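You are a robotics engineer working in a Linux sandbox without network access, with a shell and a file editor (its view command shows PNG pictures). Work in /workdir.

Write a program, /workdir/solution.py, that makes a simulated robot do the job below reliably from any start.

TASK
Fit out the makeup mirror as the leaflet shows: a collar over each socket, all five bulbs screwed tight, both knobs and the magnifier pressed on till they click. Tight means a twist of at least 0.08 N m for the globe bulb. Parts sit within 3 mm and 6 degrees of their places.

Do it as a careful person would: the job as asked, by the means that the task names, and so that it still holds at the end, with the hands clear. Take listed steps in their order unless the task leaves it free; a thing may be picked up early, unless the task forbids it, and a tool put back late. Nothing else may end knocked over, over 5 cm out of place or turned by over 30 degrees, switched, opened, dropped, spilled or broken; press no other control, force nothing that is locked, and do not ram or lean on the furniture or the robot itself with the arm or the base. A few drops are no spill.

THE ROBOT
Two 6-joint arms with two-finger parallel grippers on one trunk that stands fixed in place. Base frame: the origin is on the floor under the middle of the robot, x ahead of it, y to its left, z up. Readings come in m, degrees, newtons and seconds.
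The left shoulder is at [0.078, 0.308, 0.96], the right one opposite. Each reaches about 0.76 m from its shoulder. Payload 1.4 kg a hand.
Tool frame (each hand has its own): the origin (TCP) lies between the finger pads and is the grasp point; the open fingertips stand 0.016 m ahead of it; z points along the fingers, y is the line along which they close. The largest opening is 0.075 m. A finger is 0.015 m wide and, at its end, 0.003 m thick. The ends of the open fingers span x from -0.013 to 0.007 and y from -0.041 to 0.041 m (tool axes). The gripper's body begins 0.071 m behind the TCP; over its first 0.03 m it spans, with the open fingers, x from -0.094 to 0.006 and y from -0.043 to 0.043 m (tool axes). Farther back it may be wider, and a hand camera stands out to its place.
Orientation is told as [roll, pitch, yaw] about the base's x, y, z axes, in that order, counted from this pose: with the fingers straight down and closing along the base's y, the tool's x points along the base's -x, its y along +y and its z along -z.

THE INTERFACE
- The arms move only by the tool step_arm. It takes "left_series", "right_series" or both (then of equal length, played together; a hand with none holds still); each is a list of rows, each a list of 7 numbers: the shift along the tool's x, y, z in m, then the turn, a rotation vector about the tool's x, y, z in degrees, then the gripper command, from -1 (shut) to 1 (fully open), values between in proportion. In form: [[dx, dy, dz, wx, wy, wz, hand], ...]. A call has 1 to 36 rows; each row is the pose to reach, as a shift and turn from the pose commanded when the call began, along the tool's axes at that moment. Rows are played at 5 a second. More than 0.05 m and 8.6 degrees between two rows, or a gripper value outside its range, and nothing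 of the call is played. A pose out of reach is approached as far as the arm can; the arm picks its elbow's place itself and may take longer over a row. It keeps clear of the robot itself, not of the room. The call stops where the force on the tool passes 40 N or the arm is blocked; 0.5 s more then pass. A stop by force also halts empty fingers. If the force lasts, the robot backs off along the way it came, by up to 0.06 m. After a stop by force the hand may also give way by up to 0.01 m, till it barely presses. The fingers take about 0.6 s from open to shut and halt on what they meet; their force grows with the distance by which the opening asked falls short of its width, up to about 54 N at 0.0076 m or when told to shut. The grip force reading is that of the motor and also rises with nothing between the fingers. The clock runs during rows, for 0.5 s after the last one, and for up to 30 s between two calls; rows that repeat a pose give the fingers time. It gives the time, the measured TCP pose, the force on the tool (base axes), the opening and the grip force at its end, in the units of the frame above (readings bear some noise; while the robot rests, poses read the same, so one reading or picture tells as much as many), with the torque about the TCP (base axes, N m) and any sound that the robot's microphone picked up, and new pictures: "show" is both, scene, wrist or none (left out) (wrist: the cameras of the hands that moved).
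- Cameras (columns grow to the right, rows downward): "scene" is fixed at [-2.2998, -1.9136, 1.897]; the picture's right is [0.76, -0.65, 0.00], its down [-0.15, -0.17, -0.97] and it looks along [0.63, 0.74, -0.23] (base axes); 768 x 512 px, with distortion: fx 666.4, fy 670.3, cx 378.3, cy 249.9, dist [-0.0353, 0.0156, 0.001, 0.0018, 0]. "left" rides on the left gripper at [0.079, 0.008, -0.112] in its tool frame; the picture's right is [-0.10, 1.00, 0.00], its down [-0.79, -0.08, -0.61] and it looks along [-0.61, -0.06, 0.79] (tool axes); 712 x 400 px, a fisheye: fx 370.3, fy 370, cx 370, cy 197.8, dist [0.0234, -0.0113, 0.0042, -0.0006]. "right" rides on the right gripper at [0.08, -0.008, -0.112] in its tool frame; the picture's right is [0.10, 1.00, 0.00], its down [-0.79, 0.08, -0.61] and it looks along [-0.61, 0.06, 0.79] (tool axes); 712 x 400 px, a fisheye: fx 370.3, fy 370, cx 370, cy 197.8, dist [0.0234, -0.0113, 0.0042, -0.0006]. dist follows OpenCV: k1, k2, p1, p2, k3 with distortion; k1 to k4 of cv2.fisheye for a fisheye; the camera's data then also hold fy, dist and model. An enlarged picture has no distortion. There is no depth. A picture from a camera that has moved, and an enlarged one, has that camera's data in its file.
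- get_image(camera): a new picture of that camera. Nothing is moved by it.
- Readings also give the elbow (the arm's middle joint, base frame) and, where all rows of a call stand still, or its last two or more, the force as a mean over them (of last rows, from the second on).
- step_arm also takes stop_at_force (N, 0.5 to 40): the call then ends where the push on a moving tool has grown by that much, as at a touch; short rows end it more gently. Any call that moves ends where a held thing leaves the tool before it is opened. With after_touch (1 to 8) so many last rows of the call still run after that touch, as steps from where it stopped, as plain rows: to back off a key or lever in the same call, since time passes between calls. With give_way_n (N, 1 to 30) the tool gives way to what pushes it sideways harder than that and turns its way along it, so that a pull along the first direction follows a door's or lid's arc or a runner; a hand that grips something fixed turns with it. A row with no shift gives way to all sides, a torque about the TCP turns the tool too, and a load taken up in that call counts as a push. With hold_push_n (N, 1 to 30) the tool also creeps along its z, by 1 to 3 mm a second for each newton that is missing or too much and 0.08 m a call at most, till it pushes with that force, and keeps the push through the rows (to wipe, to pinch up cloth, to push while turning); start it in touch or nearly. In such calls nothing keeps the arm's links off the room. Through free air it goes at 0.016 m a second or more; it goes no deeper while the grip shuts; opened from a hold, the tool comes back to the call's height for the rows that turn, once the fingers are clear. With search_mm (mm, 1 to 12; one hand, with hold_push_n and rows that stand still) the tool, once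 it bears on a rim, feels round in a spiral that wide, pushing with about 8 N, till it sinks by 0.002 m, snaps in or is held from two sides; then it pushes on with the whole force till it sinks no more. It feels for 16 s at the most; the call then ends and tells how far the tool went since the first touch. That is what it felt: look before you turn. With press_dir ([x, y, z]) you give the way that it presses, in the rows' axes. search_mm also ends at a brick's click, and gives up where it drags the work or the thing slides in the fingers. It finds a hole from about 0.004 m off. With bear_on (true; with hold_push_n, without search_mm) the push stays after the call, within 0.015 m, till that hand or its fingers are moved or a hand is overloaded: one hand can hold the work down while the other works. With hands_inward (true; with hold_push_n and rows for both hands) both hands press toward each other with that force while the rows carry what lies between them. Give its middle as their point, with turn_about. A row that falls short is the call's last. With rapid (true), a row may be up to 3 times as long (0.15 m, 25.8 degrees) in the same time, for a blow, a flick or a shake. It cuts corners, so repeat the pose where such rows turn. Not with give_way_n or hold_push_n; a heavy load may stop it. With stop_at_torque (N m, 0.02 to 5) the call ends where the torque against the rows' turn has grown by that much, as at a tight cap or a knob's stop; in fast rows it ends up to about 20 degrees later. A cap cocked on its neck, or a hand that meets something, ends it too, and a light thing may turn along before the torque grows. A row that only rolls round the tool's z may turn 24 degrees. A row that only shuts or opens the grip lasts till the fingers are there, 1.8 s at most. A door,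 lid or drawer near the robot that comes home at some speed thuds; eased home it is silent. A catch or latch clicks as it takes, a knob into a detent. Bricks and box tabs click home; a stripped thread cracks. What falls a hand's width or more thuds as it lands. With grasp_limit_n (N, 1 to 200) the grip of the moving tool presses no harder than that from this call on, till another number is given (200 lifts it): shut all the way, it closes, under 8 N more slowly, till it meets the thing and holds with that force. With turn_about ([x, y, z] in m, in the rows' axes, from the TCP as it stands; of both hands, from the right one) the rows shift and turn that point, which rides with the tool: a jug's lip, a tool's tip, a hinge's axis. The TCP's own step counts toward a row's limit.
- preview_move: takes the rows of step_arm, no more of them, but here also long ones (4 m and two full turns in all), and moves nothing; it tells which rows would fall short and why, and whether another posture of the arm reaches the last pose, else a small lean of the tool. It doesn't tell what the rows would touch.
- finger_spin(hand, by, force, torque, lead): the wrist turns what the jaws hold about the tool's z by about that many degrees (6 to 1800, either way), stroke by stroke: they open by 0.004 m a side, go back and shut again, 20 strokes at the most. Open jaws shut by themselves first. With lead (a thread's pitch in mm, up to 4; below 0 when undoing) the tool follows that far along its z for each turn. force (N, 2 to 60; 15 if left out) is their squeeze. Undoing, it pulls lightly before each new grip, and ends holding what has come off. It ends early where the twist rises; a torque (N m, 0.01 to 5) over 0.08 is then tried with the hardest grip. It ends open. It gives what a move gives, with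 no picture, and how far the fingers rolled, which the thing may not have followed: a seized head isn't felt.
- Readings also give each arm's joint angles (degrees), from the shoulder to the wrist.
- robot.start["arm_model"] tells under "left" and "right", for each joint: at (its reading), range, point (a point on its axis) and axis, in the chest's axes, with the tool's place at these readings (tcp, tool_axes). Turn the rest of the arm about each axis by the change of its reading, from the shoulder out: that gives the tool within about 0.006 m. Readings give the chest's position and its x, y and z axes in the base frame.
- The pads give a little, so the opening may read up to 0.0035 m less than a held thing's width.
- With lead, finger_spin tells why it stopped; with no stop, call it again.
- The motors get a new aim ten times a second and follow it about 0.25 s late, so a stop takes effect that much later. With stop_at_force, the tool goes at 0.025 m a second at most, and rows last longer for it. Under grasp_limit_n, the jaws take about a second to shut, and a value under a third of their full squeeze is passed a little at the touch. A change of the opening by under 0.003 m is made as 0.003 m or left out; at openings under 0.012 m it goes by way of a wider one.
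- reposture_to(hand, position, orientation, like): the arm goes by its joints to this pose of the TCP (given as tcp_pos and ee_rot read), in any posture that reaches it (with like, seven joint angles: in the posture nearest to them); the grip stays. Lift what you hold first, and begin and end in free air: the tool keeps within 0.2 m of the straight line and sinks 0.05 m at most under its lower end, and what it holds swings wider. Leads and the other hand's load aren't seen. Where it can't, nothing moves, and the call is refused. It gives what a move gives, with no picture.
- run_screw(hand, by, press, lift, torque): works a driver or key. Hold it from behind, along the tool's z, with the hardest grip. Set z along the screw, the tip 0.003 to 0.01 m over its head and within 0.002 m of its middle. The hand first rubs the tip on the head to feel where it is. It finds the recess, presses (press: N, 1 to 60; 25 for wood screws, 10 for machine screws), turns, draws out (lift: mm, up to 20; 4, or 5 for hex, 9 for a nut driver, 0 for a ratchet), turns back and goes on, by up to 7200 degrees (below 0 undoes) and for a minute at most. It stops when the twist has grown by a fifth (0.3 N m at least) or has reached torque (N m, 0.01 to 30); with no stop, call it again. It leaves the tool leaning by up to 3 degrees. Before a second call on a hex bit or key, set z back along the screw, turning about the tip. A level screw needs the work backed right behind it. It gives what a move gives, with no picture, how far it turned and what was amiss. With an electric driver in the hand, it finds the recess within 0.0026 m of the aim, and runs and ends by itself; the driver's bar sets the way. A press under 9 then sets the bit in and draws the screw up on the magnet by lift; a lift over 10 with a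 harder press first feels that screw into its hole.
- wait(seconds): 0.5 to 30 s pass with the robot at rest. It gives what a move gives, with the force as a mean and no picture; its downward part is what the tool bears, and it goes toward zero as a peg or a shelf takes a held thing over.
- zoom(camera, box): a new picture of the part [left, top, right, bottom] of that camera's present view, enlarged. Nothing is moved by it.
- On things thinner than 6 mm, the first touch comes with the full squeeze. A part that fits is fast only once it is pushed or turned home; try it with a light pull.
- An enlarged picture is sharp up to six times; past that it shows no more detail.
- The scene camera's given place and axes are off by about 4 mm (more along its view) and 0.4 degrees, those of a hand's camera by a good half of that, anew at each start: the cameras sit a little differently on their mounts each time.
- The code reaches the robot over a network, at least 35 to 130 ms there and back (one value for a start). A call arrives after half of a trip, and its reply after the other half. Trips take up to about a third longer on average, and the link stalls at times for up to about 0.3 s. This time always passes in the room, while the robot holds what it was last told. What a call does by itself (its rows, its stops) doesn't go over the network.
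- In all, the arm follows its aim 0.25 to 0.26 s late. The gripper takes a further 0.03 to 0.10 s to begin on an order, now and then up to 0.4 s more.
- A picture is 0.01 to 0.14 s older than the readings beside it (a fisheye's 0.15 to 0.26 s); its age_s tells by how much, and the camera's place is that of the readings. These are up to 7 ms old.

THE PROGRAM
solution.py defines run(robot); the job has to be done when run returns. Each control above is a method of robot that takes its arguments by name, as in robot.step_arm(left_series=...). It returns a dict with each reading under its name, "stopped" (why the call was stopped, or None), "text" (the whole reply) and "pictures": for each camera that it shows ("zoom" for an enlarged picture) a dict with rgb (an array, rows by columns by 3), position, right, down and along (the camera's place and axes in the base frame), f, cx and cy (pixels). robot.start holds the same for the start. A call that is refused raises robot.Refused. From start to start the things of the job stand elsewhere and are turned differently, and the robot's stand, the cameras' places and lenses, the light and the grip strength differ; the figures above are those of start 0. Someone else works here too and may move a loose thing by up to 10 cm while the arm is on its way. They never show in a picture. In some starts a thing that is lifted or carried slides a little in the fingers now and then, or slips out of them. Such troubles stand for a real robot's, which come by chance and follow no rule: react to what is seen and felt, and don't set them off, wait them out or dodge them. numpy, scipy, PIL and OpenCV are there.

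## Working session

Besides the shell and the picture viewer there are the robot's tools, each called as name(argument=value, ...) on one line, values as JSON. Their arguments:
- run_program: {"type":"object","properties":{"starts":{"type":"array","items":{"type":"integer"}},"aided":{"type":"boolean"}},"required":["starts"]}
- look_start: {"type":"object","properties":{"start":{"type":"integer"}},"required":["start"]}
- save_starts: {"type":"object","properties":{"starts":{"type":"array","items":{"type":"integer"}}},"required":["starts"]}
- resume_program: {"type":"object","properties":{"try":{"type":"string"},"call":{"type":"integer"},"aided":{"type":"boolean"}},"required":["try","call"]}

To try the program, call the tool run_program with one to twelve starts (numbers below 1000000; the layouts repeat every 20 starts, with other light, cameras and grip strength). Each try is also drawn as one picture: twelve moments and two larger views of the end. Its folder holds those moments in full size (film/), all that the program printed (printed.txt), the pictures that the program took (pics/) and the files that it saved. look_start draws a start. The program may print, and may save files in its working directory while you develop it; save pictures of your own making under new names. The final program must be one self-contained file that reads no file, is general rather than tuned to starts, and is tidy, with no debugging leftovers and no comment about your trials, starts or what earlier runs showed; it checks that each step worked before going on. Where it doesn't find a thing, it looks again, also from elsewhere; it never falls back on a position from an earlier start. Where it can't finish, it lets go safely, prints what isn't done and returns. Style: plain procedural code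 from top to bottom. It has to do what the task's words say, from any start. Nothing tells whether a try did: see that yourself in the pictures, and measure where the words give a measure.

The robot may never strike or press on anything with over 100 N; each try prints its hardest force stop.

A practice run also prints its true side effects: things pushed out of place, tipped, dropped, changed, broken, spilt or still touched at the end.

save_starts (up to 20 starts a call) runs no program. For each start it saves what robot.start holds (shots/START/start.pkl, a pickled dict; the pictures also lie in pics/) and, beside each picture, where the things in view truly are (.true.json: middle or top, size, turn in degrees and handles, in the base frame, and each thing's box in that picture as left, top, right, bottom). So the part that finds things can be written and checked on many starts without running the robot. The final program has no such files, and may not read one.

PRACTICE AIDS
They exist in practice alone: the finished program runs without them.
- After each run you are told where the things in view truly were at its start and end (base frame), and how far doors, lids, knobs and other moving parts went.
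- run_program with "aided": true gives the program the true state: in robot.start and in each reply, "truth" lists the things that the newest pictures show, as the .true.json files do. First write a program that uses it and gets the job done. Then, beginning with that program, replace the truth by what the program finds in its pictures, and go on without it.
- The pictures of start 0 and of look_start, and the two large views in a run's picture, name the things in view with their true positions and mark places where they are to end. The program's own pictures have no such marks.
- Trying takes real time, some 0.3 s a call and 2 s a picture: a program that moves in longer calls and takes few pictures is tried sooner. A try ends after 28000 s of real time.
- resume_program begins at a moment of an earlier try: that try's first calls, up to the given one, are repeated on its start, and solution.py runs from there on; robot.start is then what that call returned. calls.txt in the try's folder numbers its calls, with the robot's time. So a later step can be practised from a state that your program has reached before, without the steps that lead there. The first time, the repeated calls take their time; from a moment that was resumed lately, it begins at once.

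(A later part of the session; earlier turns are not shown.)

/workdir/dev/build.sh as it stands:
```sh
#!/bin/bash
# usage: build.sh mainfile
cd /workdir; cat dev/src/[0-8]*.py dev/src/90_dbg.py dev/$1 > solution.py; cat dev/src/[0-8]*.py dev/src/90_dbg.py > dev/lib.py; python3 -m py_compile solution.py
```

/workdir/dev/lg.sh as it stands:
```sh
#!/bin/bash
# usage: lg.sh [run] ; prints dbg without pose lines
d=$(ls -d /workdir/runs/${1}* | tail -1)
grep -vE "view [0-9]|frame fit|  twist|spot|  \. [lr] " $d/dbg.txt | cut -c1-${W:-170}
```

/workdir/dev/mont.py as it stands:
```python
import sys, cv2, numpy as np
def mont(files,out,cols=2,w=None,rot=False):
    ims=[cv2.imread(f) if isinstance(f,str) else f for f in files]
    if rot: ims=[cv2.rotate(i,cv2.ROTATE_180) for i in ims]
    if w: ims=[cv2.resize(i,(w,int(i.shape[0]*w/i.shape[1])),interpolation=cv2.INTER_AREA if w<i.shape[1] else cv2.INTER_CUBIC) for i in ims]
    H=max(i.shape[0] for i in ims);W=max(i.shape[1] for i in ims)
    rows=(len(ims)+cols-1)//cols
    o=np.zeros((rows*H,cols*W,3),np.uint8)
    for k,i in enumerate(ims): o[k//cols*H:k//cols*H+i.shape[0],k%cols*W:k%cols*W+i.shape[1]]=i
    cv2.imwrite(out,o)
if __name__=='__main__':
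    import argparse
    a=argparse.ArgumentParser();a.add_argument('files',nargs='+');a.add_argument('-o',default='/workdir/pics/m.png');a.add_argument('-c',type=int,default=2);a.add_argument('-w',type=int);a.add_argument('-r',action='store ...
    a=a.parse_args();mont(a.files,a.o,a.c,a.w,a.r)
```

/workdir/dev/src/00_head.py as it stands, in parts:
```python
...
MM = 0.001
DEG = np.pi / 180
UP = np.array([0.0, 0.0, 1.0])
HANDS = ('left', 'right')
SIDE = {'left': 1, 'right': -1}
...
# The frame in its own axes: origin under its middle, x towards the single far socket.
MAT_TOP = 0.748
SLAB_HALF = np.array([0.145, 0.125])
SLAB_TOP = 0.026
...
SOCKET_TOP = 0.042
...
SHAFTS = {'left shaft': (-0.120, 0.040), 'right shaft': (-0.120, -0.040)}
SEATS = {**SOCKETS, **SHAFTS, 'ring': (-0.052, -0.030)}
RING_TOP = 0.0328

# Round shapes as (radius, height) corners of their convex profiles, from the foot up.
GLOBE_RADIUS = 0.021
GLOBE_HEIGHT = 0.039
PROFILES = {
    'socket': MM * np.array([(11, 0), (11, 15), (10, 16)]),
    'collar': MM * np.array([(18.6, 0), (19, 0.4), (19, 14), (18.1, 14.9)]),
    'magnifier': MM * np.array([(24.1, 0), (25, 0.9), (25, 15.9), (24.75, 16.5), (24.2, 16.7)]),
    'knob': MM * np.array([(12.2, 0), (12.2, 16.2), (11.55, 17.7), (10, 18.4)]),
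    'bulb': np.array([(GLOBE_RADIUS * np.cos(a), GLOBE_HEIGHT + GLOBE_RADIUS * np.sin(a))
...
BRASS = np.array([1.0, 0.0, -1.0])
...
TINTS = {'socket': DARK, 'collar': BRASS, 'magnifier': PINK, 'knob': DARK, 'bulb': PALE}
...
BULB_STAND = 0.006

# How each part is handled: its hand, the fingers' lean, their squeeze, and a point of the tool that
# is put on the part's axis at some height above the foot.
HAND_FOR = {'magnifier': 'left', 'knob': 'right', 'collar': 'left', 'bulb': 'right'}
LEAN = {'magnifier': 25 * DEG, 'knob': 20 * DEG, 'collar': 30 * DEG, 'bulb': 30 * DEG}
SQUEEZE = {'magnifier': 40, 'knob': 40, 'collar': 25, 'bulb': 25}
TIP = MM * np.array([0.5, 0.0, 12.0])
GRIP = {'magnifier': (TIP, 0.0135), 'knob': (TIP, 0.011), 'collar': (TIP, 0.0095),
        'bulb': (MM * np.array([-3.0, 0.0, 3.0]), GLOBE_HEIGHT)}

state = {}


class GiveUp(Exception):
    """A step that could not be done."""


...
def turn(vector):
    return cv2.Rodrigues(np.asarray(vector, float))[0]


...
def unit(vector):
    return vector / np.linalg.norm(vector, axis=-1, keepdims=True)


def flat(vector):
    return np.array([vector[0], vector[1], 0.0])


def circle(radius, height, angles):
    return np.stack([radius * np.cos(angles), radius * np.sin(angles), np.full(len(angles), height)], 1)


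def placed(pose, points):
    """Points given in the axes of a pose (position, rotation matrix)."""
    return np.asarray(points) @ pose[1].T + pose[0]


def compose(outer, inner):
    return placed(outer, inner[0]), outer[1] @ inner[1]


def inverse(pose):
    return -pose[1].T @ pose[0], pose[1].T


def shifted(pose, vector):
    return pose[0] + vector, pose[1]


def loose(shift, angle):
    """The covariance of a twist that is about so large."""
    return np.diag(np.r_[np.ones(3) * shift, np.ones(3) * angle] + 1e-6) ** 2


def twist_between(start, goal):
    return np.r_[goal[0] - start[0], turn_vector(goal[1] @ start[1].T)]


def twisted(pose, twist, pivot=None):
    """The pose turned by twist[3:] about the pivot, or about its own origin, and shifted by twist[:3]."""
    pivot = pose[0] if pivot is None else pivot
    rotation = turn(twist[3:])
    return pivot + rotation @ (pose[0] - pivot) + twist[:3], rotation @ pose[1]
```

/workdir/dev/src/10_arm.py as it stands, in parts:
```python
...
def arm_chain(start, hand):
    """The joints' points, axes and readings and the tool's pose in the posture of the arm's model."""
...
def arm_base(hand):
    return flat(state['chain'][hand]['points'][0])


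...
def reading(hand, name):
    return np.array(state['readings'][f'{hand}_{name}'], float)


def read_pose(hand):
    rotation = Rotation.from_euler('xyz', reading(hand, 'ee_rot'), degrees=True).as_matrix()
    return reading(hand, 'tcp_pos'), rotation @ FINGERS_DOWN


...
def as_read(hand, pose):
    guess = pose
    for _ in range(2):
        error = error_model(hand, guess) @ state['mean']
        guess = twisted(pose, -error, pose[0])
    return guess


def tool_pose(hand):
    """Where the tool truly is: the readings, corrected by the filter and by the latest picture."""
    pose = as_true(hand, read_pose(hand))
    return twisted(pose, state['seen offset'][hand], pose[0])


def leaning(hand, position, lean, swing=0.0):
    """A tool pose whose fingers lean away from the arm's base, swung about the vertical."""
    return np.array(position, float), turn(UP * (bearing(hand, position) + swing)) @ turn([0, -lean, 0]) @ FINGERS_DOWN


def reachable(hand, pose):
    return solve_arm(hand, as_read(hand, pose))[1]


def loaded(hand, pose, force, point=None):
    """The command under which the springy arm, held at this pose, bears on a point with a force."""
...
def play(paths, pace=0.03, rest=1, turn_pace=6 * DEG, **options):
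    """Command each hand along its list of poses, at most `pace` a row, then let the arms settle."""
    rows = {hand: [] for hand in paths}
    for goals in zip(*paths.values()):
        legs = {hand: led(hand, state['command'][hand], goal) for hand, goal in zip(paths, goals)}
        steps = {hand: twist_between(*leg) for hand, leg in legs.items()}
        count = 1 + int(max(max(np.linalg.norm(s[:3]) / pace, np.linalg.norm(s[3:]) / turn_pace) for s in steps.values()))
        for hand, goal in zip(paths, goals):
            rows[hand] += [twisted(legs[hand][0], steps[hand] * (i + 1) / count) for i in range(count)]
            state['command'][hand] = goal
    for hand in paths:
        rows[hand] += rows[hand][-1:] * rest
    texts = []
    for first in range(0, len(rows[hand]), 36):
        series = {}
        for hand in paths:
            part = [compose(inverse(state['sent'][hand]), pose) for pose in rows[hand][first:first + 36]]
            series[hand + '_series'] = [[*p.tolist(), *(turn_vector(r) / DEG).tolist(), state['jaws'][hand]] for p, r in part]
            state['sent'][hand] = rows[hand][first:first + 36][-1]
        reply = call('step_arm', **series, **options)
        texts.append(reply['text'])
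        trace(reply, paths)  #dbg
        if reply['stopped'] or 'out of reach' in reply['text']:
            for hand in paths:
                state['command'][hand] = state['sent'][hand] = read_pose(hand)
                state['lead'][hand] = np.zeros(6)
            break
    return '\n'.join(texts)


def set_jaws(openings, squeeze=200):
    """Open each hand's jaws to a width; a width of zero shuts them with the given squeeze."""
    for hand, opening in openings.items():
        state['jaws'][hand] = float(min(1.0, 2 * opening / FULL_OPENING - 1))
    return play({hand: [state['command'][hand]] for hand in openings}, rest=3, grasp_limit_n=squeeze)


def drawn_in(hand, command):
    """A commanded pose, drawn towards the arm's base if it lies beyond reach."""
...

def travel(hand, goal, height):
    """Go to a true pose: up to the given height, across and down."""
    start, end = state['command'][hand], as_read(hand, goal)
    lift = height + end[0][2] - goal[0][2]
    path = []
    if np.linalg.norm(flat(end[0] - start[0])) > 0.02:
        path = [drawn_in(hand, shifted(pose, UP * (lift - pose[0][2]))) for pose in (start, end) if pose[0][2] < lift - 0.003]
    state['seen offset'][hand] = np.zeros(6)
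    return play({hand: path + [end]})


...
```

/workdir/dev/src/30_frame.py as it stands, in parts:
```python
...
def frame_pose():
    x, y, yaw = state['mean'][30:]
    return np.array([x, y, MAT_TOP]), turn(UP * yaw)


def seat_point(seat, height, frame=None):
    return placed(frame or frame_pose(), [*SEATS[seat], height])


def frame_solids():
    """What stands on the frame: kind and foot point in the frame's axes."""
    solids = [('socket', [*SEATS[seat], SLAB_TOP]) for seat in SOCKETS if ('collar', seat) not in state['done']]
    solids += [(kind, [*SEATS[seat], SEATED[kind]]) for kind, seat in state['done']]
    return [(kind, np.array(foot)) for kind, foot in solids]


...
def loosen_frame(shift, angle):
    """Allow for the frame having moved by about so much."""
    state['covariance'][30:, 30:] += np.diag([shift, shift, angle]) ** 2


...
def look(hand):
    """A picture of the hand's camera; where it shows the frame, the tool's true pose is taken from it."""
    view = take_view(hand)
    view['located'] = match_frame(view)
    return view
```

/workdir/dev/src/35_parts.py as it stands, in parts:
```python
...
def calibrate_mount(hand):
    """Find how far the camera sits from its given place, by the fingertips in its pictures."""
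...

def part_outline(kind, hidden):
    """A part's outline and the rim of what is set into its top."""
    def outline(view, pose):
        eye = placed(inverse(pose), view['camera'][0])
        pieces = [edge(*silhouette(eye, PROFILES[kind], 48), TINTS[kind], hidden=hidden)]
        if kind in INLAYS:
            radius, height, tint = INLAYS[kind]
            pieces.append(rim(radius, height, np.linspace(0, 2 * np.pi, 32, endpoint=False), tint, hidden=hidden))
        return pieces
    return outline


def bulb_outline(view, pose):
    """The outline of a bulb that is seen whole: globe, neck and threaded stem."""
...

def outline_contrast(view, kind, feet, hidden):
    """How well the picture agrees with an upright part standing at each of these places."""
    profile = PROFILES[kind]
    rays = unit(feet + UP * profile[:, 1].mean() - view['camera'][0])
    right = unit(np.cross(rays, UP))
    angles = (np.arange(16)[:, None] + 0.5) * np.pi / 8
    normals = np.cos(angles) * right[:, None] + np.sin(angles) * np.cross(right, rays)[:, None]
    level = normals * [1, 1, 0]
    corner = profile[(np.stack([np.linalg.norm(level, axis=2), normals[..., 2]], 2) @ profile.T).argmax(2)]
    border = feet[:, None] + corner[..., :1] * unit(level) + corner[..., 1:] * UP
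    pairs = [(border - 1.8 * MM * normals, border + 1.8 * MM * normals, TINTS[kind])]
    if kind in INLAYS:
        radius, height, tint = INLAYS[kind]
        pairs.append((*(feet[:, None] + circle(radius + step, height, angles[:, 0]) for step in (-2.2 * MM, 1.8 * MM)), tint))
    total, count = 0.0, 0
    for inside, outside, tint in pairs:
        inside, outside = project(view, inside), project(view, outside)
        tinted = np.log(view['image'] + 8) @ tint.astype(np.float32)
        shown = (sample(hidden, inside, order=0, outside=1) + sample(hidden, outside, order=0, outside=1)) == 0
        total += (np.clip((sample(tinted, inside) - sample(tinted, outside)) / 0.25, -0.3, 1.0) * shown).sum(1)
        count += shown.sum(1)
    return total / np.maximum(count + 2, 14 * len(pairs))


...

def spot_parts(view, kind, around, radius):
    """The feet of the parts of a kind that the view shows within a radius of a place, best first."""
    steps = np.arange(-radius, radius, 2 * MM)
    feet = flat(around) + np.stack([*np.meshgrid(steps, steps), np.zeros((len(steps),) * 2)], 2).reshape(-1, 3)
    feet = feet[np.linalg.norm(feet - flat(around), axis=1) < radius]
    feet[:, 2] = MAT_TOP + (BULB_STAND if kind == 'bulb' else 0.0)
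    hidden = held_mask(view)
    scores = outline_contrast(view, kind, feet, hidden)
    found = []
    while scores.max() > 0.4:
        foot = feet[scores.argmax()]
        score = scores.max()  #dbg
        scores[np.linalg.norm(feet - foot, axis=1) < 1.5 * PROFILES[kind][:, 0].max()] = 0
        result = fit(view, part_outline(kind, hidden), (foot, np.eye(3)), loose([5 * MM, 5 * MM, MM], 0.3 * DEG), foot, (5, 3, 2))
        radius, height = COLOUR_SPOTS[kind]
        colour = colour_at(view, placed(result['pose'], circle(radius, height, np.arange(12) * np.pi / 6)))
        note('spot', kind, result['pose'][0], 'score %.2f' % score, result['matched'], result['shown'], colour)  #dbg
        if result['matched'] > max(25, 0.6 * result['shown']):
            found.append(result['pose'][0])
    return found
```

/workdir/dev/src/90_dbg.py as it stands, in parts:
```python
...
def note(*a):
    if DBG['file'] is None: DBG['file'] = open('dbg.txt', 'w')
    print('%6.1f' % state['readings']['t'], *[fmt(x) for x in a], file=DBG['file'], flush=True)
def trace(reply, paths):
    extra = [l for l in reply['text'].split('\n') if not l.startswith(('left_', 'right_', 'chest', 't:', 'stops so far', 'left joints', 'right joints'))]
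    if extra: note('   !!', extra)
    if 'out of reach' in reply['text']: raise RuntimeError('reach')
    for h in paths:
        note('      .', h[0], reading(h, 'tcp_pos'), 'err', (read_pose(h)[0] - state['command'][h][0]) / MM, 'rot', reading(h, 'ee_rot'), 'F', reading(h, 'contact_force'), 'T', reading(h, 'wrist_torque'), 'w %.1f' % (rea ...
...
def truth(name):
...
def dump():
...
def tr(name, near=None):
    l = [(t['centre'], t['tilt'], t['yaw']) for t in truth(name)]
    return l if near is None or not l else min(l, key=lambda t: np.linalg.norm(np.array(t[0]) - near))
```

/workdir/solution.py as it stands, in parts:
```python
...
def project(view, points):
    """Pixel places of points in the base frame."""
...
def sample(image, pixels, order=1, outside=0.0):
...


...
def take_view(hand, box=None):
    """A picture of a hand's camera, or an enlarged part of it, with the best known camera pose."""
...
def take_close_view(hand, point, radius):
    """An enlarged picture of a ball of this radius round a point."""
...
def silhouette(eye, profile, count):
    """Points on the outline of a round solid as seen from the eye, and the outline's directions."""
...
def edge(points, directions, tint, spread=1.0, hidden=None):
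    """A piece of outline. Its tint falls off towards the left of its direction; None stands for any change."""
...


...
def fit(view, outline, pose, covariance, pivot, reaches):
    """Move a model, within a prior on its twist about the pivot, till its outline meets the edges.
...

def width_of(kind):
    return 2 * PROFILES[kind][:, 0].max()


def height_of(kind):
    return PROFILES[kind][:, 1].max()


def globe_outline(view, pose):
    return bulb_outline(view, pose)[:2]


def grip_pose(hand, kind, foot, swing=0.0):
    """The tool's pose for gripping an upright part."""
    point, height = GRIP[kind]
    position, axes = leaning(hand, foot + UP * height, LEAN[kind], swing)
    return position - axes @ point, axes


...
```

```bash
cd /workdir; cp -r dev/src dev/src_v1; python3 - <<'EOF'
import re
p='dev/src/00_head.py'; s=open(p).read()
s=s.replace("""MAT_TOP = 0.748
""","""DESK_TOP = 0.740
MAT_TOP = 0.748
""")
s=s.replace("""RING_TOP = 0.0328
""","""RING_TOP = 0.0328

# Heights of a part's foot over the frame's underside: where it meets its seat, where it comes to
# rest there without force, and where it is home.
MOUTH = {'magnifier': RING_TOP, 'knob': 0.038, 'collar': SOCKET_TOP, 'bulb': SOCKET_TOP}
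RESTING = {'magnifier': 0.029, 'knob': 0.029, 'collar': SLAB_TOP, 'bulb': 0.0364}
SEATED = {'magnifier': 0.0275, 'knob': 0.0263, 'collar': SLAB_TOP, 'bulb': 0.0283}
""")
s=s.replace("""# How each part is handled: its hand, the fingers' lean, their squeeze, and a point of the tool that
# is put on the part's axis at some height above the foot.""","""# How each part is handled: its hand, the fingers' least lean, their squeeze, and a point of the tool
# that is put on the part's axis at some height above the foot.""")
s=s.replace("SQUEEZE = {'magnifier': 40, 'knob': 40, 'collar': 25, 'bulb': 25}","SQUEEZE = {'magnifier': 40, 'knob': 40, 'collar': 25, 'bulb': 30}")
s=s.replace("""GLOBE_HEIGHT)}

state""","""GLOBE_HEIGHT)}
JAW_ROOM = 0.014
SWING = 38 * DEG  # half of a screwing stroke
TIGHT = 0.3  # N m; well over what is asked, well under what turns the frame

state""")
s=s.replace('''class GiveUp(Exception):
    """A step that could not be done."""
''','''class Mishap(Exception):
    """A step that did not work."""
''')
open(p,'w').write(s)

p='dev/src/10_arm.py'; s=open(p).read()
i=s.index('def travel(')
s=s[:i].rstrip()+'\n\n'
s=s.replace("""        if reply['stopped'] or 'out of reach' in reply['text']:
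            for hand in paths:
                state['command'][hand] = state['sent'][hand] = read_pose(hand)
                state['lead'][hand] = np.zeros(6)
            break
    return '\\n'.join(texts)
""","""        if reply['stopped'] or 'out of reach' in reply['text']:
            for hand in paths:
                state['command'][hand] = state['sent'][hand] = read_pose(hand)
                state['lead'][hand] = np.zeros(6)
            break
    for hand in paths:
        held = state['held'][hand]
        if held and reading(hand, 'width') < 0.5 * width_of(held['kind']):
            state['held'][hand] = None
            raise Mishap(f"the {held['kind']} slipped out of the fingers")
    return '\\n'.join(texts)
""")
s=s.replace("""    return np.array(state['readings'][f'{hand}_{name}'], float)""","""    return np.array(state['readings'][f'{hand}_{name}'], float).squeeze()""")
open(p,'w').write(s)

p='dev/src/35_parts.py'; s=open(p).read()
s=s.replace('''def part_outline(kind, hidden):
    """A part's outline and the rim of what is set into its top."""
    def outline(view, pose):
        eye = placed(inverse(pose), view['camera'][0])
        pieces = [edge(*silhouette(eye, PROFILES[kind], 48), TINTS[kind], hidden=hidden)]
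''','''def width_of(kind):
    return 2 * PROFILES[kind][:, 0].max()


def height_of(kind):
    return PROFILES[kind][:, 1].max()


def part_outline(kind, hidden=None, lowest=-1.0):
    """A part's outline from some height up, and the rim of what is set into its top."""
    def outline(view, pose):
        points, directions = silhouette(placed(inverse(pose), view['camera'][0]), PROFILES[kind], 48)
        shown = points[:, 2] > lowest
        pieces = [edge(points[shown], directions[shown], TINTS[kind], hidden=hidden)]
''')
s=s.replace('''def outline_contrast(''','''def globe_outline(view, pose):
    return bulb_outline(view, pose)[:2]


def seat_outline(kind):
    """What shows of a part that is in its seat."""
    return globe_outline if kind == 'bulb' else part_outline(kind, lowest=0.007 if kind == 'magnifier' else -1.0)


def outline_contrast(''')
s=s.replace('''def spot_parts(view, kind, around, radius):''','''def ground_under(points):
    """The height of what lies under each point: the frame, the mat or the desk."""
    on_frame = (np.abs(placed(inverse(frame_pose()), points)[..., :2]) < SLAB_HALF).all(-1)
    on_mat = placed(inverse(state['home']), points)[..., 0] > -state['mat reach']
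    return np.where(on_frame, MAT_TOP + SLAB_TOP, np.where(on_mat, MAT_TOP, DESK_TOP))


def find_mat_edge(view):
    """How far the blue mat reaches out in front of the frame's middle."""
    reaches = np.arange(0.12, 0.32, MM)
    lanes = SIDE[view['hand']] * np.linspace(0.1, 0.35, 26)
    points = placed(frame_pose(), [[(-reach, lane, DESK_TOP - MAT_TOP) for lane in lanes] for reach in reaches])
    blueness = np.median(sample(np.log(view['image'] + 8) @ -BRASS, project(view, points)), axis=1)
    return reaches[6 + np.correlate(blueness, [1] * 6 + [0] + [-1] * 6).argmax()]


def spot_parts(view, kind, around, radius):''')
s=s.replace('''    feet[:, 2] = MAT_TOP + (BULB_STAND if kind == 'bulb' else 0.0)
''','''    for _, foot in frame_solids():
        feet = feet[np.linalg.norm(feet - flat(placed(frame_pose(), foot)), axis=1) > 0.015]
    if len(feet) == 0:
        return []
    feet[:, 2] = ground_under(feet) + (BULB_STAND if kind == 'bulb' else 0.0)
''')
s=s.rstrip()+'''


def update_parts(view, kind, around, radius):
    """Replace what is known of the loose parts of a kind near a place by what the view shows."""
    found = spot_parts(view, kind, around, radius)
    state['parts'][kind] = found + [foot for foot in state['parts'][kind] if np.linalg.norm(flat(foot - around)) > radius
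                                    and all(np.linalg.norm(foot - new) > 0.015 for new in found)]
    return found


def measure_held(hand, outline=None):
    """Fit the held part in a picture and in an enlarged one."""
    held = state['held'][hand]
    kind = held['kind']
    outline = outline or (bulb_outline if kind == 'bulb' else part_outline(kind))
    for close, spread, reaches in ((False, loose(2.5 * MM, 4 * DEG), (8, 5, 3, 2)), (True, loose(1.5 * MM, 3 * DEG), (10, 6, 4, 3))):
        middle = placed(compose(tool_pose(hand), held['pose']), UP * height_of(kind) / 2)
        view = take_close_view(hand, middle, 0.6 * max(width_of(kind), height_of(kind)) + 0.008) if close else take_view(hand)
        result = fit(view, outline, compose(view['tool'], held['pose']), spread, middle, reaches)
        note('held', kind, result['matched'], result['shown'], 'twist', result['twist'][:3] / MM, result['twist'][3:] / DEG)  #dbg
        if result['matched'] < 0.4 * result['shown']:
            raise Mishap(f'the {kind} is not seen in the fingers')
        held['pose'] = compose(inverse(view['tool']), result['pose'])


def measure_seated(hand, kind, seat, height):
    """A part on its seat: how far off its foot is sideways, the foot's height and the tilt; None if it isn't seen."""
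    look(hand)
    pose = (seat_point(seat, height), np.eye(3))
    view = take_close_view(hand, placed(pose, UP * 0.55 * height_of(kind)), 0.5 * max(width_of(kind), height_of(kind)) + 0.01)
    result = fit(view, seat_outline(kind), pose, loose([MM, MM, 3 * MM], 2 * DEG), placed(pose, UP * 0.01), (14, 8, 5, 3))
    foot = placed(inverse(frame_pose()), result['pose'][0])
    note('seated', kind, seat, result['matched'], result['shown'], '%.2f %.2f z %.2f' % (*((foot[:2] - SEATS[seat]) / MM), foot[2] / MM), 'tilt', result['pose'][1][:2, 2] / DEG, 'T', tr(kind if kind != 'bulb' else 'globe', seat_point(seat, height)))  #dbg
    if result['matched'] < 0.5 * result['shown']:
        return None
    return {'aside': np.linalg.norm(foot[:2] - SEATS[seat]), 'height': foot[2], 'tilt': np.arccos(result['pose'][1][2, 2])}

'''
open(p,'w').write(s)
for p in ('30_frame.py',):
    s=open('dev/src/'+p).read().replace("state['done']","state['fitted']"); open('dev/src/'+p,'w').write(s)
p='dev/src/90_dbg.py'; s=open(p).read()
s=s.replace("    if 'out of reach' in reply['text']: raise RuntimeError('reach')\n","")
s=s.replace("'left joints', 'right joints'))]","'left joints', 'right joints'))]\n    extra = [l for l in extra if 'allow a turn' not in l]")
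s=s.replace("return l if near is None or not l else","return l if near is None or not l else")
open(p,'w').write(s)
EOF
cat > dev/src/40_move.py <<'EOF'

# ---------------------------------------------------------------- moving among the things

def obstacles():
    """What stands about, as kinds and foot points."""
    things = [(kind, foot) for kind, feet in state['parts'].items() for foot in feet]
    return things + [(kind, placed(frame_pose(), foot)) for kind, foot in frame_solids()]


def clearance(pose, opening, spared):
    """The least gap between the gripper at a pose and the things round the spared point."""
    finger = MM * np.array([(-4, 4, 16), (5, 4, 16), (-19, 4, 0), (7, 6, 0), (-38, 8, -20), (9, 12, -20), (9, 18, -45),
                            (-65, 12, -45), (-94, 8, -71), (9, 25, -71)]) + [0, opening / 2, 0]
    camera = MM * np.array([(x, y, z) for x, z in ((60, -95), (100, -125), (85, -150)) for y in (-30, 0, 30)])
    points = placed(pose, np.vstack([finger, finger * [1, -1, 1], camera]))
    gaps = [(np.abs(placed(inverse(frame_pose()), points)) - [*SLAB_HALF, SLAB_TOP - 0.004]).max(1).min()]
    for kind, foot in obstacles():
        if np.linalg.norm(flat(foot - spared)) > 0.01:
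            beside = np.linalg.norm((points - foot)[:, :2], axis=1) - width_of(kind) / 2
            gaps.append(np.maximum(beside, points[:, 2] - foot[2] - height_of(kind)).min())
    return min(gaps)


def passing_height(hand, goal):
    """The height of the TCP at which the hand and its load clear all that stands near the way to a goal."""
    way = np.linspace(flat(tool_pose(hand)[0]), flat(goal[0]), 12)
    tops = [foot[2] + height_of(kind) for kind, foot in obstacles() if np.linalg.norm(way - flat(foot), axis=1).min() < 0.16]
    held = state['held'][hand]
    hang = max(0.017, -(goal[1] @ held['pose'][0])[2]) if held else 0.017
    return max(tops + [MAT_TOP + SOCKET_TOP]) + hang + 0.02


def travel(hand, goal):
    """Go to a true pose: up, across and down."""
    end = as_read(hand, goal)
    state['seen offset'][hand] = np.zeros(6)
    for _ in range(3):
        start = state['command'][hand]
        path = []
        if np.linalg.norm(flat(end[0] - start[0])) > 0.02 or np.linalg.norm(twist_between(start, end)[3:]) > 12 * DEG:
            lift = passing_height(hand, goal) + end[0][2] - goal[0][2]
            path = [drawn_in(hand, shifted(pose, UP * (lift - pose[0][2]))) for pose in (start, end) if pose[0][2] < lift - 0.003]
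        play({hand: path + [end]}, pace=0.02 if state['held'][hand] else 0.03)
        if np.linalg.norm(read_pose(hand)[0] - end[0]) < 0.02:
            return
    raise Mishap(f'the {hand} hand did not get where it was sent')


def lift(hand, rise, pace=0.008):
    return play({hand: [drawn_in(hand, shifted(state['command'][hand], UP * rise))]}, pace=pace, rest=3)


def park(hand):
    goal = leaning(hand, arm_base(hand) + [0.27, 0.06 * SIDE[hand], MAT_TOP + 0.2], 15 * DEG)
    if np.linalg.norm(tool_pose(hand)[0] - goal[0]) > 0.03:
        travel(hand, goal)


def park_other(hand):
    park(HANDS[1 - HANDS.index(hand)])


def run_in(hand, command):
    """Come down to a command always from the same side, so that the joints' friction acts alike."""
    outward = unit(flat(command[0]) - arm_base(hand))
    aside = 0.008 * (np.cross(UP, outward) - outward)
    top = shifted(command, UP * 0.011)
    state['seen offset'][hand] = np.zeros(6)
    play({hand: [shifted(top, UP * 0.004), shifted(top, aside + UP * 0.008), top, command]}, pace=0.008, rest=3)


def steer(hand, find_goal, tolerance, tries):
    """Come down to a goal, and correct the command till the pictures show the tool there."""
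    run_in(hand, as_read(hand, find_goal(None)))
    for attempt in range(tries):
        view = look(hand)
        miss = twist_between(view['tool'], find_goal(view))
        note('miss', miss[:3] / MM, miss[3:] / DEG)  #dbg
        if attempt == tries - 1 or (np.linalg.norm(miss[:2]) < tolerance and np.linalg.norm(miss[3:5]) < 1.2 * DEG):
            return miss
        run_in(hand, twisted(state['command'][hand], miss * (0.7 if np.linalg.norm(miss[:3]) < 3 * MM else 1.0)))


def look_over(hand, place):
    """Look down on a place from above and in front."""
    away = flat(place) - arm_base(hand)
    position = arm_base(hand) + unit(away) * np.clip(np.linalg.norm(away) - 0.06, 0.3, 0.51) + UP * (MAT_TOP + 0.15)
    park_other(hand)
    travel(hand, leaning(hand, position, 15 * DEG))
    return look(hand)


def side_of(hand):
    """The middle of the place beside the frame where a hand's parts are laid out."""
    return flat(placed(state['home'], [-0.12, 0.28 * SIDE[hand], 0.0]))


def survey():
    """Let each hand see the frame from several poses, which shows its errors, and find the mat and the parts."""
    reaches = []
    for hand in HANDS:
        for position, lean, swing in (([0.42, 0.10, 0.93], 20, 0), ([0.48, 0.05, 0.88], 20, -35), ([0.46, 0.08, 0.88], 15, 35)):
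            travel(hand, leaning(hand, np.array(position) * [1, SIDE[hand], 1], lean * DEG, swing * DEG * SIDE[hand]))
            if swing == 0:
                calibrate_mount(hand)
            look(hand)
        park(hand)
        reaches.append(find_mat_edge(look(hand)))
    state['home'], state['mat reach'] = frame_pose(), np.mean(reaches)
    note('home', state['home'][0], reaches, tr('frame'))  #dbg
    for hand in HANDS:
        view = look_over(hand, side_of(hand))
        for kind in HAND_FOR:
            if HAND_FOR[kind] == hand:
                update_parts(view, kind, side_of(hand), 0.22)
    note('parts', {kind: [list(np.round(foot[:2], 3).tolist()) for foot in feet] for kind, feet in state['parts'].items()})  #dbg

EOF
cat > dev/src/50_handle.py <<'EOF'

# ---------------------------------------------------------------- taking up a part

def grip_pose(hand, kind, foot, lean, swing=0.0):
    """The tool's pose for gripping an upright part."""
    point, height = GRIP[kind]
    position, axes = leaning(hand, foot + UP * height, lean, swing)
    return position - axes @ point, axes


def lean_for(hand, kind, seat):
    """The least lean of the fingers at which a hand can work on a seat, or None."""
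    swings = (-SWING, SWING) if kind == 'bulb' else (0.0,)
    for lean in np.arange(LEAN[kind], 46 * DEG, 2.5 * DEG):
        if all(reachable(hand, grip_pose(hand, kind, seat_point(seat, MOUTH[kind] + 0.015), lean, swing)) for swing in swings):
            return lean
    return None


def plan_grip(kind, seat):
    """A known part of this kind, and the hand, lean and swing that take it to the seat with most room."""
    options = []
    for hand in sorted(HANDS, key=lambda hand: hand != HAND_FOR[kind]):
        least = lean_for(hand, kind, seat)
        for foot in state['parts'][kind] if least else []:
            for swing in np.array([0, 20, -20, 40, -40, 60, -60]) * DEG:
                leans = (lean for lean in np.arange(least, 46 * DEG, 5 * DEG)
                         if reachable(hand, grip_pose(hand, kind, foot + UP * 0.05, lean, swing)))
                lean = next(leans, None)
                if lean:
                    room = clearance(grip_pose(hand, kind, foot, lean, swing), width_of(kind) + JAW_ROOM, foot)
                    cost = 0.003 * abs(swing) + 0.01 * (lean - least) + 0.01 * foot[0] + 0.001 * abs(foot[1]) - min(room, 0.006)
                    options.append((cost, hand, foot, lean, swing, room))
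                    if room > 0.006:
                        break
        if options:
            best = min(options, key=lambda option: option[0])
            note('plan', kind, seat, best[1], best[2], 'lean %.0f swing %.0f room %.1f' % (best[3] / DEG, best[4] / DEG, best[5] / MM))  #dbg
            return best[1:5]
    return None


def search_for(kind, seat):
    """Plan the grip of a part; if none is known within reach, look over the mat and the frame for one."""
    hands = sorted(HANDS, key=lambda hand: hand != HAND_FOR[kind])
    places = [(hand, place) for hand in hands for place in (side_of(hand), frame_pose()[0], side_of(hand) + [0.15, 0, 0], side_of(hand) - [0.1, 0, 0])]
    for hand, place in places:
        plan = plan_grip(kind, seat)
        if plan:
            return plan
        update_parts(look_over(hand, place), kind, place, 0.22)
    raise Mishap(f'no {kind} is found within reach')


def pick(kind, seat):
    """Take up a part for this seat; returns the hand that holds it."""
    hand, foot, lean, swing = search_for(kind, seat)
    above = UP * (height_of(kind) - GRIP[kind][1] + 0.022)
    park_other(hand)
    set_jaws({hand: width_of(kind) + JAW_ROOM})
    travel(hand, shifted(grip_pose(hand, kind, foot, lean, swing), above + UP * 0.02))
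    seen = [foot]

    def find_goal(view):
        if view is not None:
            found = update_parts(view, kind, seen[-1], 0.015)
            if not found:
                update_parts(look_over(hand, foot), kind, foot, 0.14)
                raise Mishap(f'the {kind} is not where it was seen')
            seen.append(found[0])
        return shifted(grip_pose(hand, kind, seen[-1], lean, swing), above)

    miss = steer(hand, find_goal, 2 * MM, 4)
    lift(hand, miss[2] - above[2])
    view = look(hand)
    result = fit(view, globe_outline if kind == 'bulb' else part_outline(kind), (seen[-1], np.eye(3)),
                 loose([3 * MM, 3 * MM, 1.5 * MM], 0.3 * DEG), seen[-1], (8, 5, 3, 2))
    miss = twist_between(view['tool'], grip_pose(hand, kind, result['pose'][0], lean, swing))
    note('at grip', result['matched'], result['shown'], miss[:3] / MM, miss[3:] / DEG)  #dbg
    if result['matched'] < 0.4 * result['shown']:
        raise Mishap(f'the {kind} is not seen between the fingers')
    set_jaws({hand: 0.0}, SQUEEZE[kind])
    pose = compose(inverse(view['tool']), result['pose'])
    state['held'][hand] = {'kind': kind, 'lean': lean, 'pose': shifted(pose, placed(pose, UP * GRIP[kind][1]) * [0, -1, 0])}
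    state['parts'][kind] = [other for other in state['parts'][kind] if other is not seen[-1]]
    lift(hand, 0.035)
    measure_held(hand)
    return hand


def let_go(hand):
    """Open the fingers and draw them up off the part."""
    kind = state['held'][hand]['kind']
    state['held'][hand] = None
    set_jaws({hand: width_of(kind) + JAW_ROOM})
    lift(hand, 0.045)


def carry_pose(hand, foot, swing=0.0):
    """The tool's pose at which the held part stands upright on this point."""
    held = state['held'][hand]
    axes = leaning(hand, foot, held['lean'], swing)[1]
    axes = turn(np.cross(axes @ held['pose'][1][:, 2], UP)) @ axes
    return foot - axes @ held['pose'][0], axes


def held_height(hand):
    """The height of the held part's foot over the frame's underside."""
    return placed(tool_pose(hand), state['held'][hand]['pose'][0])[2] - MAT_TOP


# ---------------------------------------------------------------- fitting a part

def insert(hand, seat):
    """Bring the held part over its seat and lower it till it is seen to have gone in."""
    kind = state['held'][hand]['kind']
    depth = min(MOUTH[kind] - RESTING[kind] + MM, 0.007)
    travel(hand, carry_pose(hand, seat_point(seat, MOUTH[kind] + 0.02)))
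    for offset in [np.zeros(3), np.zeros(3), *circle(1.2 * MM, 0.0, np.arange(6) * 2.1 + np.arange(6) // 3)]:
        look(hand)
        measure_held(hand)
        miss = steer(hand, lambda view: carry_pose(hand, seat_point(seat, MOUTH[kind] + 0.004) + offset), 0.9 * MM, 6)
        for sink in (0.004 + depth - miss[2], 0.004):
            lift(hand, -sink, pace=0.003)
            look(hand)
            note('lowered', kind, seat, (placed(inverse(frame_pose()), placed(tool_pose(hand), state['held'][hand]['pose'][0])) - [*SEATS[seat], 0]) / MM, reading(hand, 'contact_force'))  #dbg
            if held_height(hand) < MOUTH[kind] - 0.4 * depth:
                measure_held(hand, seat_outline(kind))
                if held_height(hand) < MOUTH[kind] - 0.4 * depth:
                    lift(hand, min(0.0, RESTING[kind] - held_height(hand)), pace=0.003)
                    return
        lift(hand, 0.02)
    raise Mishap(f'the {kind} did not go into its seat')


def press_home(hand):
    """Press the held part down, harder by steps, till it clicks."""
    start = read_pose(hand)
    for force in (4, 8, 12, 15, 18, 21, 24, 27):
        pose = shifted(start, UP * (read_pose(hand)[0] - start[0]))
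        text = play({hand: [loaded(hand, pose, -UP * force, placed(pose, state['held'][hand]['pose'][0]))]}, pace=0.008, rest=2)
        note('press', force, '%.1f' % (held_height(hand) / MM), reading(hand, 'contact_force'))  #dbg
        if 'snap' in text or 'click' in text:
            break
    play({hand: [start]}, pace=0.008, rest=2)
    return 'snap' in text or 'click' in text


def stroke(hand, seat, angle):
    """Turn the gripped bulb clockwise with a light push; True if the twist rose to tight."""
    tool, axis = tool_pose(hand), seat_point(seat, 0.0)
    error = twist_between(as_read(hand, tool), read_pose(hand))
    path = [loaded(hand, twisted(as_read(hand, twisted(tool, [0, 0, 0, 0, 0, -turned], axis)), error), -UP * 3)
            for turned in np.linspace(0, angle, int(angle / (10 * DEG)) + 2)]
    before = read_pose(hand)  #dbg
    play({hand: path[:1]}, rest=0)
    text = play({hand: path[1:]}, stop_at_torque=TIGHT)
    note('stroke', '%.1f' % (twist_between(before, read_pose(hand))[5] / DEG), 'T', reading(hand, 'wrist_torque'), 'F', reading(hand, 'contact_force'), 'g %.1f' % reading(hand, 'grip_force'))  #dbg
    play({hand: [read_pose(hand)]}, rest=0)
    return 'the torque grew' in text


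def screw_in(hand, seat):
    """Turn the bulb down stroke by stroke, till it is home and twice stops the hand with its twist."""
    lean, height, stops = lean_for(hand, 'bulb', seat) or state['held'][hand]['lean'], RESTING['bulb'], 0
    stroke(hand, seat, SWING)
    state['held'][hand] = None
    state['fitted'].append(('bulb', seat))
    for _ in range(26):
        set_jaws({hand: 0.06})
        foot = seat_point(seat, height)
        swung = twist_between(grip_pose(hand, 'bulb', foot, lean), tool_pose(hand))[5]
        state['seen offset'][hand] = np.zeros(6)
        play({hand: [as_read(hand, grip_pose(hand, 'bulb', foot, lean, swing)) for swing in np.linspace(swung, SWING, 6)]}, rest=2)
        seen = measure_seated(hand, 'bulb', seat, height)
        height = seen['height'] if seen else height
        if stops >= 2 and seen and height < SEATED['bulb'] + MM:
            lift(hand, 0.055)
            return
        set_jaws({hand: 0.0}, SQUEEZE['bulb'])
        stops = stops + 1 if stroke(hand, seat, 2 * SWING) else 0
    raise Mishap('the bulb did not come tight')


def fit_part(kind, seat):
    hand = pick(kind, seat)
    insert(hand, seat)
    if kind == 'bulb':
        return screw_in(hand, seat)
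    clicked = kind == 'collar' or press_home(hand)
    let_go(hand)
    state['fitted'].append((kind, seat))
    seen = measure_seated(hand, kind, seat, SEATED[kind])
    if not (clicked and seen and seen['aside'] < 2.5 * MM and seen['height'] < SEATED[kind] + 1.5 * MM and seen['tilt'] < 4 * DEG):
        note('NOT SEATED', kind, seat, clicked, seen)  #dbg

EOF
cat > dev/src/60_shift.py <<'EOF'

# ---------------------------------------------------------------- shifting the frame

def shove(way):
    """Move both hands, which bear on the frame, along a way, and see where the frame has got to."""
    force = 3.5 * unit(way) - UP
    way = way + 0.004 * unit(way)
    start = {hand: read_pose(hand) for hand in HANDS}
    play({hand: [loaded(hand, shifted(start[hand], way * share), force, placed(start[hand], TIP) + way * share) for share in (0.0, 0.5, 1.0)]
          for hand in HANDS}, pace=0.008)
    play({hand: [read_pose(hand)] for hand in HANDS})
    state['mean'][30:32] += np.mean([read_pose(hand)[0] - start[hand][0] for hand in HANDS], 0)[:2]
    loosen_frame(4 * MM, 2 * DEG)
    look('left')


def bring_hands(points, opening):
    """Lower each hand's fingertips to a point of the frame."""
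    for hand, point in points.items():
        def goal(lean, rise):
            position, axes = leaning(hand, placed(frame_pose(), point) + UP * rise, lean)
            return position - axes @ TIP, axes

        lean = next((lean for lean in np.arange(32, 51, 3) * DEG if reachable(hand, goal(lean, 0.03))), None)
        if lean is None:
            raise Mishap('the frame is out of reach')
        set_jaws({hand: opening}, 10)
        for _ in range(3):
            travel(hand, goal(lean, 0.03))
            miss = twist_between(look(hand)['tool'], goal(lean, 0.0))
            if np.linalg.norm(miss[:2]) < 0.008:
                break
        play({hand: [twisted(state['command'][hand], miss)]}, pace=0.008)


def leave_frame():
    play({hand: [drawn_in(hand, shifted(state['command'][hand], UP * 0.05))] for hand in HANDS})
    loosen_frame(MM, 0.5 * DEG)
    for hand in HANDS:
        look(hand)
    note('frame', frame_pose()[0], state['mean'][32] / DEG, tr('frame'))  #dbg


def draw_frame(target):
    """Take the frame by its two near sockets and slide it to a place."""
    bring_hands({hand: [*SEATS['near ' + hand], SLAB_TOP + 0.0095] for hand in HANDS}, 0.04)
    set_jaws({hand: 0.0 for hand in HANDS}, 40)
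    for _ in range(3):
        if np.linalg.norm(flat(target - frame_pose()[0])) > 0.005:
            shove(flat(target - frame_pose()[0]))
    set_jaws({hand: 0.04 for hand in HANDS})
    leave_frame()


def push_frame(target):
    """Push the frame away by its front edge, with the shut fingers of both hands."""
    gap = 0.012
    bring_hands({hand: [-SLAB_HALF[0] - gap - 0.01, 0.085 * SIDE[hand], 0.013] for hand in HANDS}, 0.0)
    play({hand: [shifted(state['command'][hand], frame_pose()[1][:, 0] * gap)] for hand in HANDS}, pace=0.008)
    for _ in range(3):
        if (target - frame_pose()[0]) @ frame_pose()[1][:, 0] > 0.006:
            shove(flat(target - frame_pose()[0]))
    play({hand: [shifted(state['command'][hand], -frame_pose()[1][:, 0] * 0.015)] for hand in HANDS})
    leave_frame()


def work_place(overhang):
    """Where the frame has the mat's edge at this distance before its middle, in the free lane between the parts."""
    target = placed(state['home'], [overhang - state['mat reach'], 0.0, 0.0])
    sides = [foot[1] - np.sign(foot[1] - target[1]) * (width_of(kind) / 2 + 0.01 * (kind == 'bulb') + SLAB_HALF[1] + 0.012)
             for kind, feet in state['parts'].items() for foot in feet]
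    feet = [foot for feet in state['parts'].values() for foot in feet]
    low = max([side for side, foot in zip(sides, feet) if foot[1] < target[1]], default=-1.0)
    high = min([side for side, foot in zip(sides, feet) if foot[1] > target[1]], default=1.0)
    target[1] = np.clip(-0.02, low, high) if low < high else (low + high) / 2
    return target

EOF
cat > dev/src/80_start.py <<'EOF'

# ---------------------------------------------------------------- the job

def begin(robot):
    arm_errors = np.r_[np.array([0.7, 0.7, 0.7, 2.5, 2.0, 2.5]) * DEG, [2.5 * MM] * 3, [0.4 * DEG] * 3, [8 * MM] * 3]
    state.clear()
    state.update({'robot': robot, 'readings': dict(robot.start), 'fitted': [], 'wide view': {},
                  'parts': {kind: [] for kind in HAND_FOR},
                  'jaws': {hand: 1.0 for hand in HANDS}, 'held': {hand: None for hand in HANDS},
                  'balance': {hand: np.ones(3, np.float32) for hand in HANDS},
                  'chain': {hand: arm_chain(robot.start, hand) for hand in HANDS},
                  'lead': {hand: np.zeros(6) for hand in HANDS},
                  'mount error': {hand: np.zeros(3) for hand in HANDS},
                  'seen offset': {hand: np.zeros(6) for hand in HANDS},
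                  'mean': np.r_[np.zeros(30), 0.64, 0.0, 0.0],
                  'covariance': np.diag(np.r_[arm_errors, arm_errors, 0.03, 0.03, 5 * DEG]) ** 2})
    state['command'] = {hand: read_pose(hand) for hand in HANDS}
    state['sent'] = dict(state['command'])

EOF
cat > dev/m_full.py <<'EOF'
def attempt(kind, seat):
    for _ in range(5):
        note('==== ', kind, seat)
        try:
            return fit_part(kind, seat)
        except Mishap as trouble:
            note('MISHAP', trouble, [(t['name'], t['centre'], t['tilt']) for t in truth(kind)])
            if any(state['held'].values()) or (kind, seat) in state['fitted']: raise
            for hand in HANDS: lift(hand, 0.04)
    raise Mishap('gave up')
def run(robot):
    begin(robot)
    try:
        survey()
        draw_frame(work_place(0.125))
        attempt('magnifier', 'ring')
        for seat in SHAFTS: attempt('knob', seat)
        draw_frame(work_place(0.035))
        for seat in ('top', 'far right', 'far left', 'near right', 'near left'): attempt('collar', seat)
        for seat in ('top', 'far left', 'far right'): attempt('bulb', seat)
        push_frame(work_place(0.08))
        for seat in ('near left', 'near right'): attempt('bulb', seat)
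        push_frame(state['home'][0])
        for hand in HANDS: park(hand)
        note('ALL DONE')
    except Exception:
        note(traceback.format_exc())
    dump()
EOF
dev/build.sh m_full.py && grep -n "state\['done'\]" solution.py
```

```text
(no output)
```

run_program(starts=[1], aided=true)

```text
start 1: the program ran to its end; ended at 101 s after 67 calls; force stops 0; side effects: glam frame is still touched; glam lens is still touched; picture: runs/019_start1/film.png
truly, at the start (base frame, m): makeup mirror frame middle [0.64, -0.01, 0.769], turned -90.0 degrees; bulb collar middle [0.475, 0.17, 0.755], turned -90.0 degrees; bulb collar middle [0.475, 0.24, 0.755], turned -90.0 degrees; bulb collar middle [0.545, 0.24, 0.755], turned -90.0 degrees; bulb collar middle [0.475, 0.31, 0.755], turned -90.0 degrees; bulb collar middle [0.545, 0.17, 0.755], turned -90.0 degrees; globe bulb middle [0.478, -0.196, 0.784], turned -90.0 degrees; globe bulb middle [0.478, -0.26, 0.784], turned -90.0 degrees; globe bulb middle [0.478, -0.324, 0.784], turned -90.0 degrees; globe bulb middle [0.542, -0.228, 0.784], turned -90.0 degrees; globe bulb middle [0.542, -0.292, 0.784], turned -90.0 degrees; dimmer knob middle [0.475, -0.395, 0.757], turned -90.0 degrees; dimmer knob middle [0.535, -0.395, 0.757], turned -90.0 degrees; round magnifier middle [0.55, 0.32, 0.757], turned -90.0 degrees; bulb holder middle [0.51, -0.26, 0.758], turned -90.0 degrees
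truly, at the end (base frame, m): makeup mirror frame middle [0.57, -0.014, 0.769], turned -90.0 degrees; bulb collar middle [0.475, 0.17, 0.755], turned -90.0 degrees; bulb collar middle [0.475, 0.24, 0.755], turned -90.0 degrees; bulb collar middle [0.545, 0.24, 0.755], turned -90.0 degrees; bulb collar middle [0.475, 0.31, 0.755], turned -90.0 degrees; bulb collar middle [0.545, 0.17, 0.755], turned -90.0 degrees; globe bulb middle [0.478, -0.196, 0.784], turned -90.0 degrees; globe bulb middle [0.478, -0.26, 0.784], turned -90.0 degrees; globe bulb middle [0.478, -0.324, 0.784], turned -90.0 degrees; globe bulb middle [0.542, -0.228, 0.784], turned -90.0 degrees; globe bulb middle [0.542, -0.292, 0.784], turned -90.0 degrees; dimmer knob middle [0.475, -0.395, 0.757], turned -90.0 degrees; dimmer knob middle [0.535, -0.395, 0.757], turned -90.0 degrees; round magnifier middle [0.518, -0.045, 0.786], turned -129.0 degrees; blue felt board middle [0.615, -0.01, 0.744], turned -90.0 degrees; bulb holder middle [0.51, -0.26, 0.758], turned -90.0 degrees
```

```bash
cd /workdir; dev/lg.sh | grep -vE "miss|held|stroke|seated bulb|press" | head -70
```

```text
   3.3 mount left 46 46 [1.970 0.787 -1.437]
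   3.3 mount left 40 46 [0.068 -0.014 -0.011]
  17.5 mount right 46 46 [-1.461 -1.664 -0.199]
  17.5 mount right 44 46 [0.005 -0.023 -0.003]
  26.9 home [0.6493 -0.0167 0.7480] [np.float64(0.19300000000000006), np.float64(0.19200000000000006)] [([0.64, -0.01, 0.769], 0, -90.0)]
  35.0 parts {'magnifier': [[0.562, 0.315]], 'knob': [[0.482, -0.4], [0.542, -0.401]], 'collar': [[0.486, 0.164], [0.487, 0.235], [0.558, 0.234], [0.557, 0.164], [0.487, 
  64.4 frame [0.5806 -0.0200 0.7480] -0.4257 [([0.57, -0.014, 0.769], 0, -90.0)]
  64.4 ====  magnifier ring
  64.4 plan magnifier ring left [0.5623 0.3150 0.7484] lean 28 swing 0 room 23.6
  79.6 at grip 69 80 [0.9 1.0 2.2] [0.047 -0.181 -0.002]
 100.7 lowered magnifier ring [0.4 -0.5 29.4] [-2.8 2.7 1.7]
 100.7 MISHAP the magnifier is not seen in the fingers [('round magnifier', [0.518, -0.045, 0.786], 0)]
 100.7 Traceback (most recent call last):
  File "solution.py", line 1240, in run
    attempt('magnifier', 'ring')
    ~~~~~~~^^^^^^^^^^^^^^^^^^^^^
  File "solution.py", line 1229, in attempt
    return fit_part(kind, seat)
  File "solution.py", line 1079, in fit_part
    insert(hand, seat)
    ~~~~~~^^^^^^^^^^^^
  File "solution.py", line 1020, in insert
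    ~~~~~~~~~~~~^^^^^^^^^^^^^^^^^^^^^^^^^^
    raise Mishap(f'the {kind} is not seen in the fingers')
<run_path>.Mishap: the magnifier is not seen in the fingers
```

```bash
cd /workdir; grep -E "view|held|miss" runs/019*/dbg.txt | tail -22 | cut -c1-150; python3 dev/vw.py 6 28-32 -c 3 -w 1500
```

```text
  77.4 miss [0.400 0.944 -1.462] [0.038 -0.111 -0.122]
  79.6 view 22 left 
  84.3 view 23 left 
  84.3 held magnifier 66 80 twist [0.5 0.5 2.0] [0.0199 -0.4129 -0.3551]
  84.3 view 24 left zoom
  84.3 held magnifier 73 80 twist [0.035 0.065 0.071] [0.0374 0.5202 0.2018]
  89.9 view 25 left 
  89.9 view 26 left 
  89.9 held magnifier 45 80 twist [-0.196 -1.219 -0.624] [-0.588 -1.008 -0.050]
  89.9 view 27 left zoom
  89.9 held magnifier 70 80 twist [-0.2971 0.4234 -0.0035] [0.483 1.013 -0.750]
  92.8 view 28 left 
  92.8 miss [1.4 -2.5 2.1] [-0.4540 -0.3294 -0.3301]
  96.0 view 29 left 
  96.0 miss [-1.926 0.218 0.465] [-0.004 0.076 0.175]
  98.9 view 30 left 
  98.9 miss [0.5091 -0.1733 0.2460] [0.181 -0.094 0.119]
 100.7 view 31 left 
 100.7 view 32 left 
 100.7 held magnifier 22 57 twist [-0.7094 0.8410 0.1687] [0.016 0.012 0.109]
    measure_held(hand, seat_outline(kind))
  File "solution.py", line 760, in measure_held
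```

View /workdir/pics/m.png

```text
read_image /workdir/pics/m.png failed: ret.returncode=1, ret.stderr=b'convert: the picture is 4500x1684 pixels; each side may be at most 4096\n'
```

```bash
cd /workdir; cat dev/mont.py | head -20; python3 dev/vw.py 5 26 32 24 -c 2 -w 712
```

```text
import sys, cv2, numpy as np
def mont(files,out,cols=2,w=None,rot=False):
    ims=[cv2.imread(f) if isinstance(f,str) else f for f in files]
    if rot: ims=[cv2.rotate(i,cv2.ROTATE_180) for i in ims]
    if w: ims=[cv2.resize(i,(w,int(i.shape[0]*w/i.shape[1])),interpolation=cv2.INTER_AREA if w<i.shape[1] else cv2.INTER_CUBIC) for i in ims]
    H=max(i.shape[0] for i in ims);W=max(i.shape[1] for i in ims)
    rows=(len(ims)+cols-1)//cols
    o=np.zeros((rows*H,cols*W,3),np.uint8)
    for k,i in enumerate(ims): o[k//cols*H:k//cols*H+i.shape[0],k%cols*W:k%cols*W+i.shape[1]]=i
    cv2.imwrite(out,o)
if __name__=='__main__':
    import argparse
    a=argparse.ArgumentParser();a.add_argument('files',nargs='+');a.add_argument('-o',default='/workdir/pics/m.png');a.add_argument('-c',type=int,default=2);a.add_argument('-w',type=int);a.add_argument('-r',action='store_true')
    a=a.parse_args();mont(a.files,a.o,a.c,a.w,a.r)
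```

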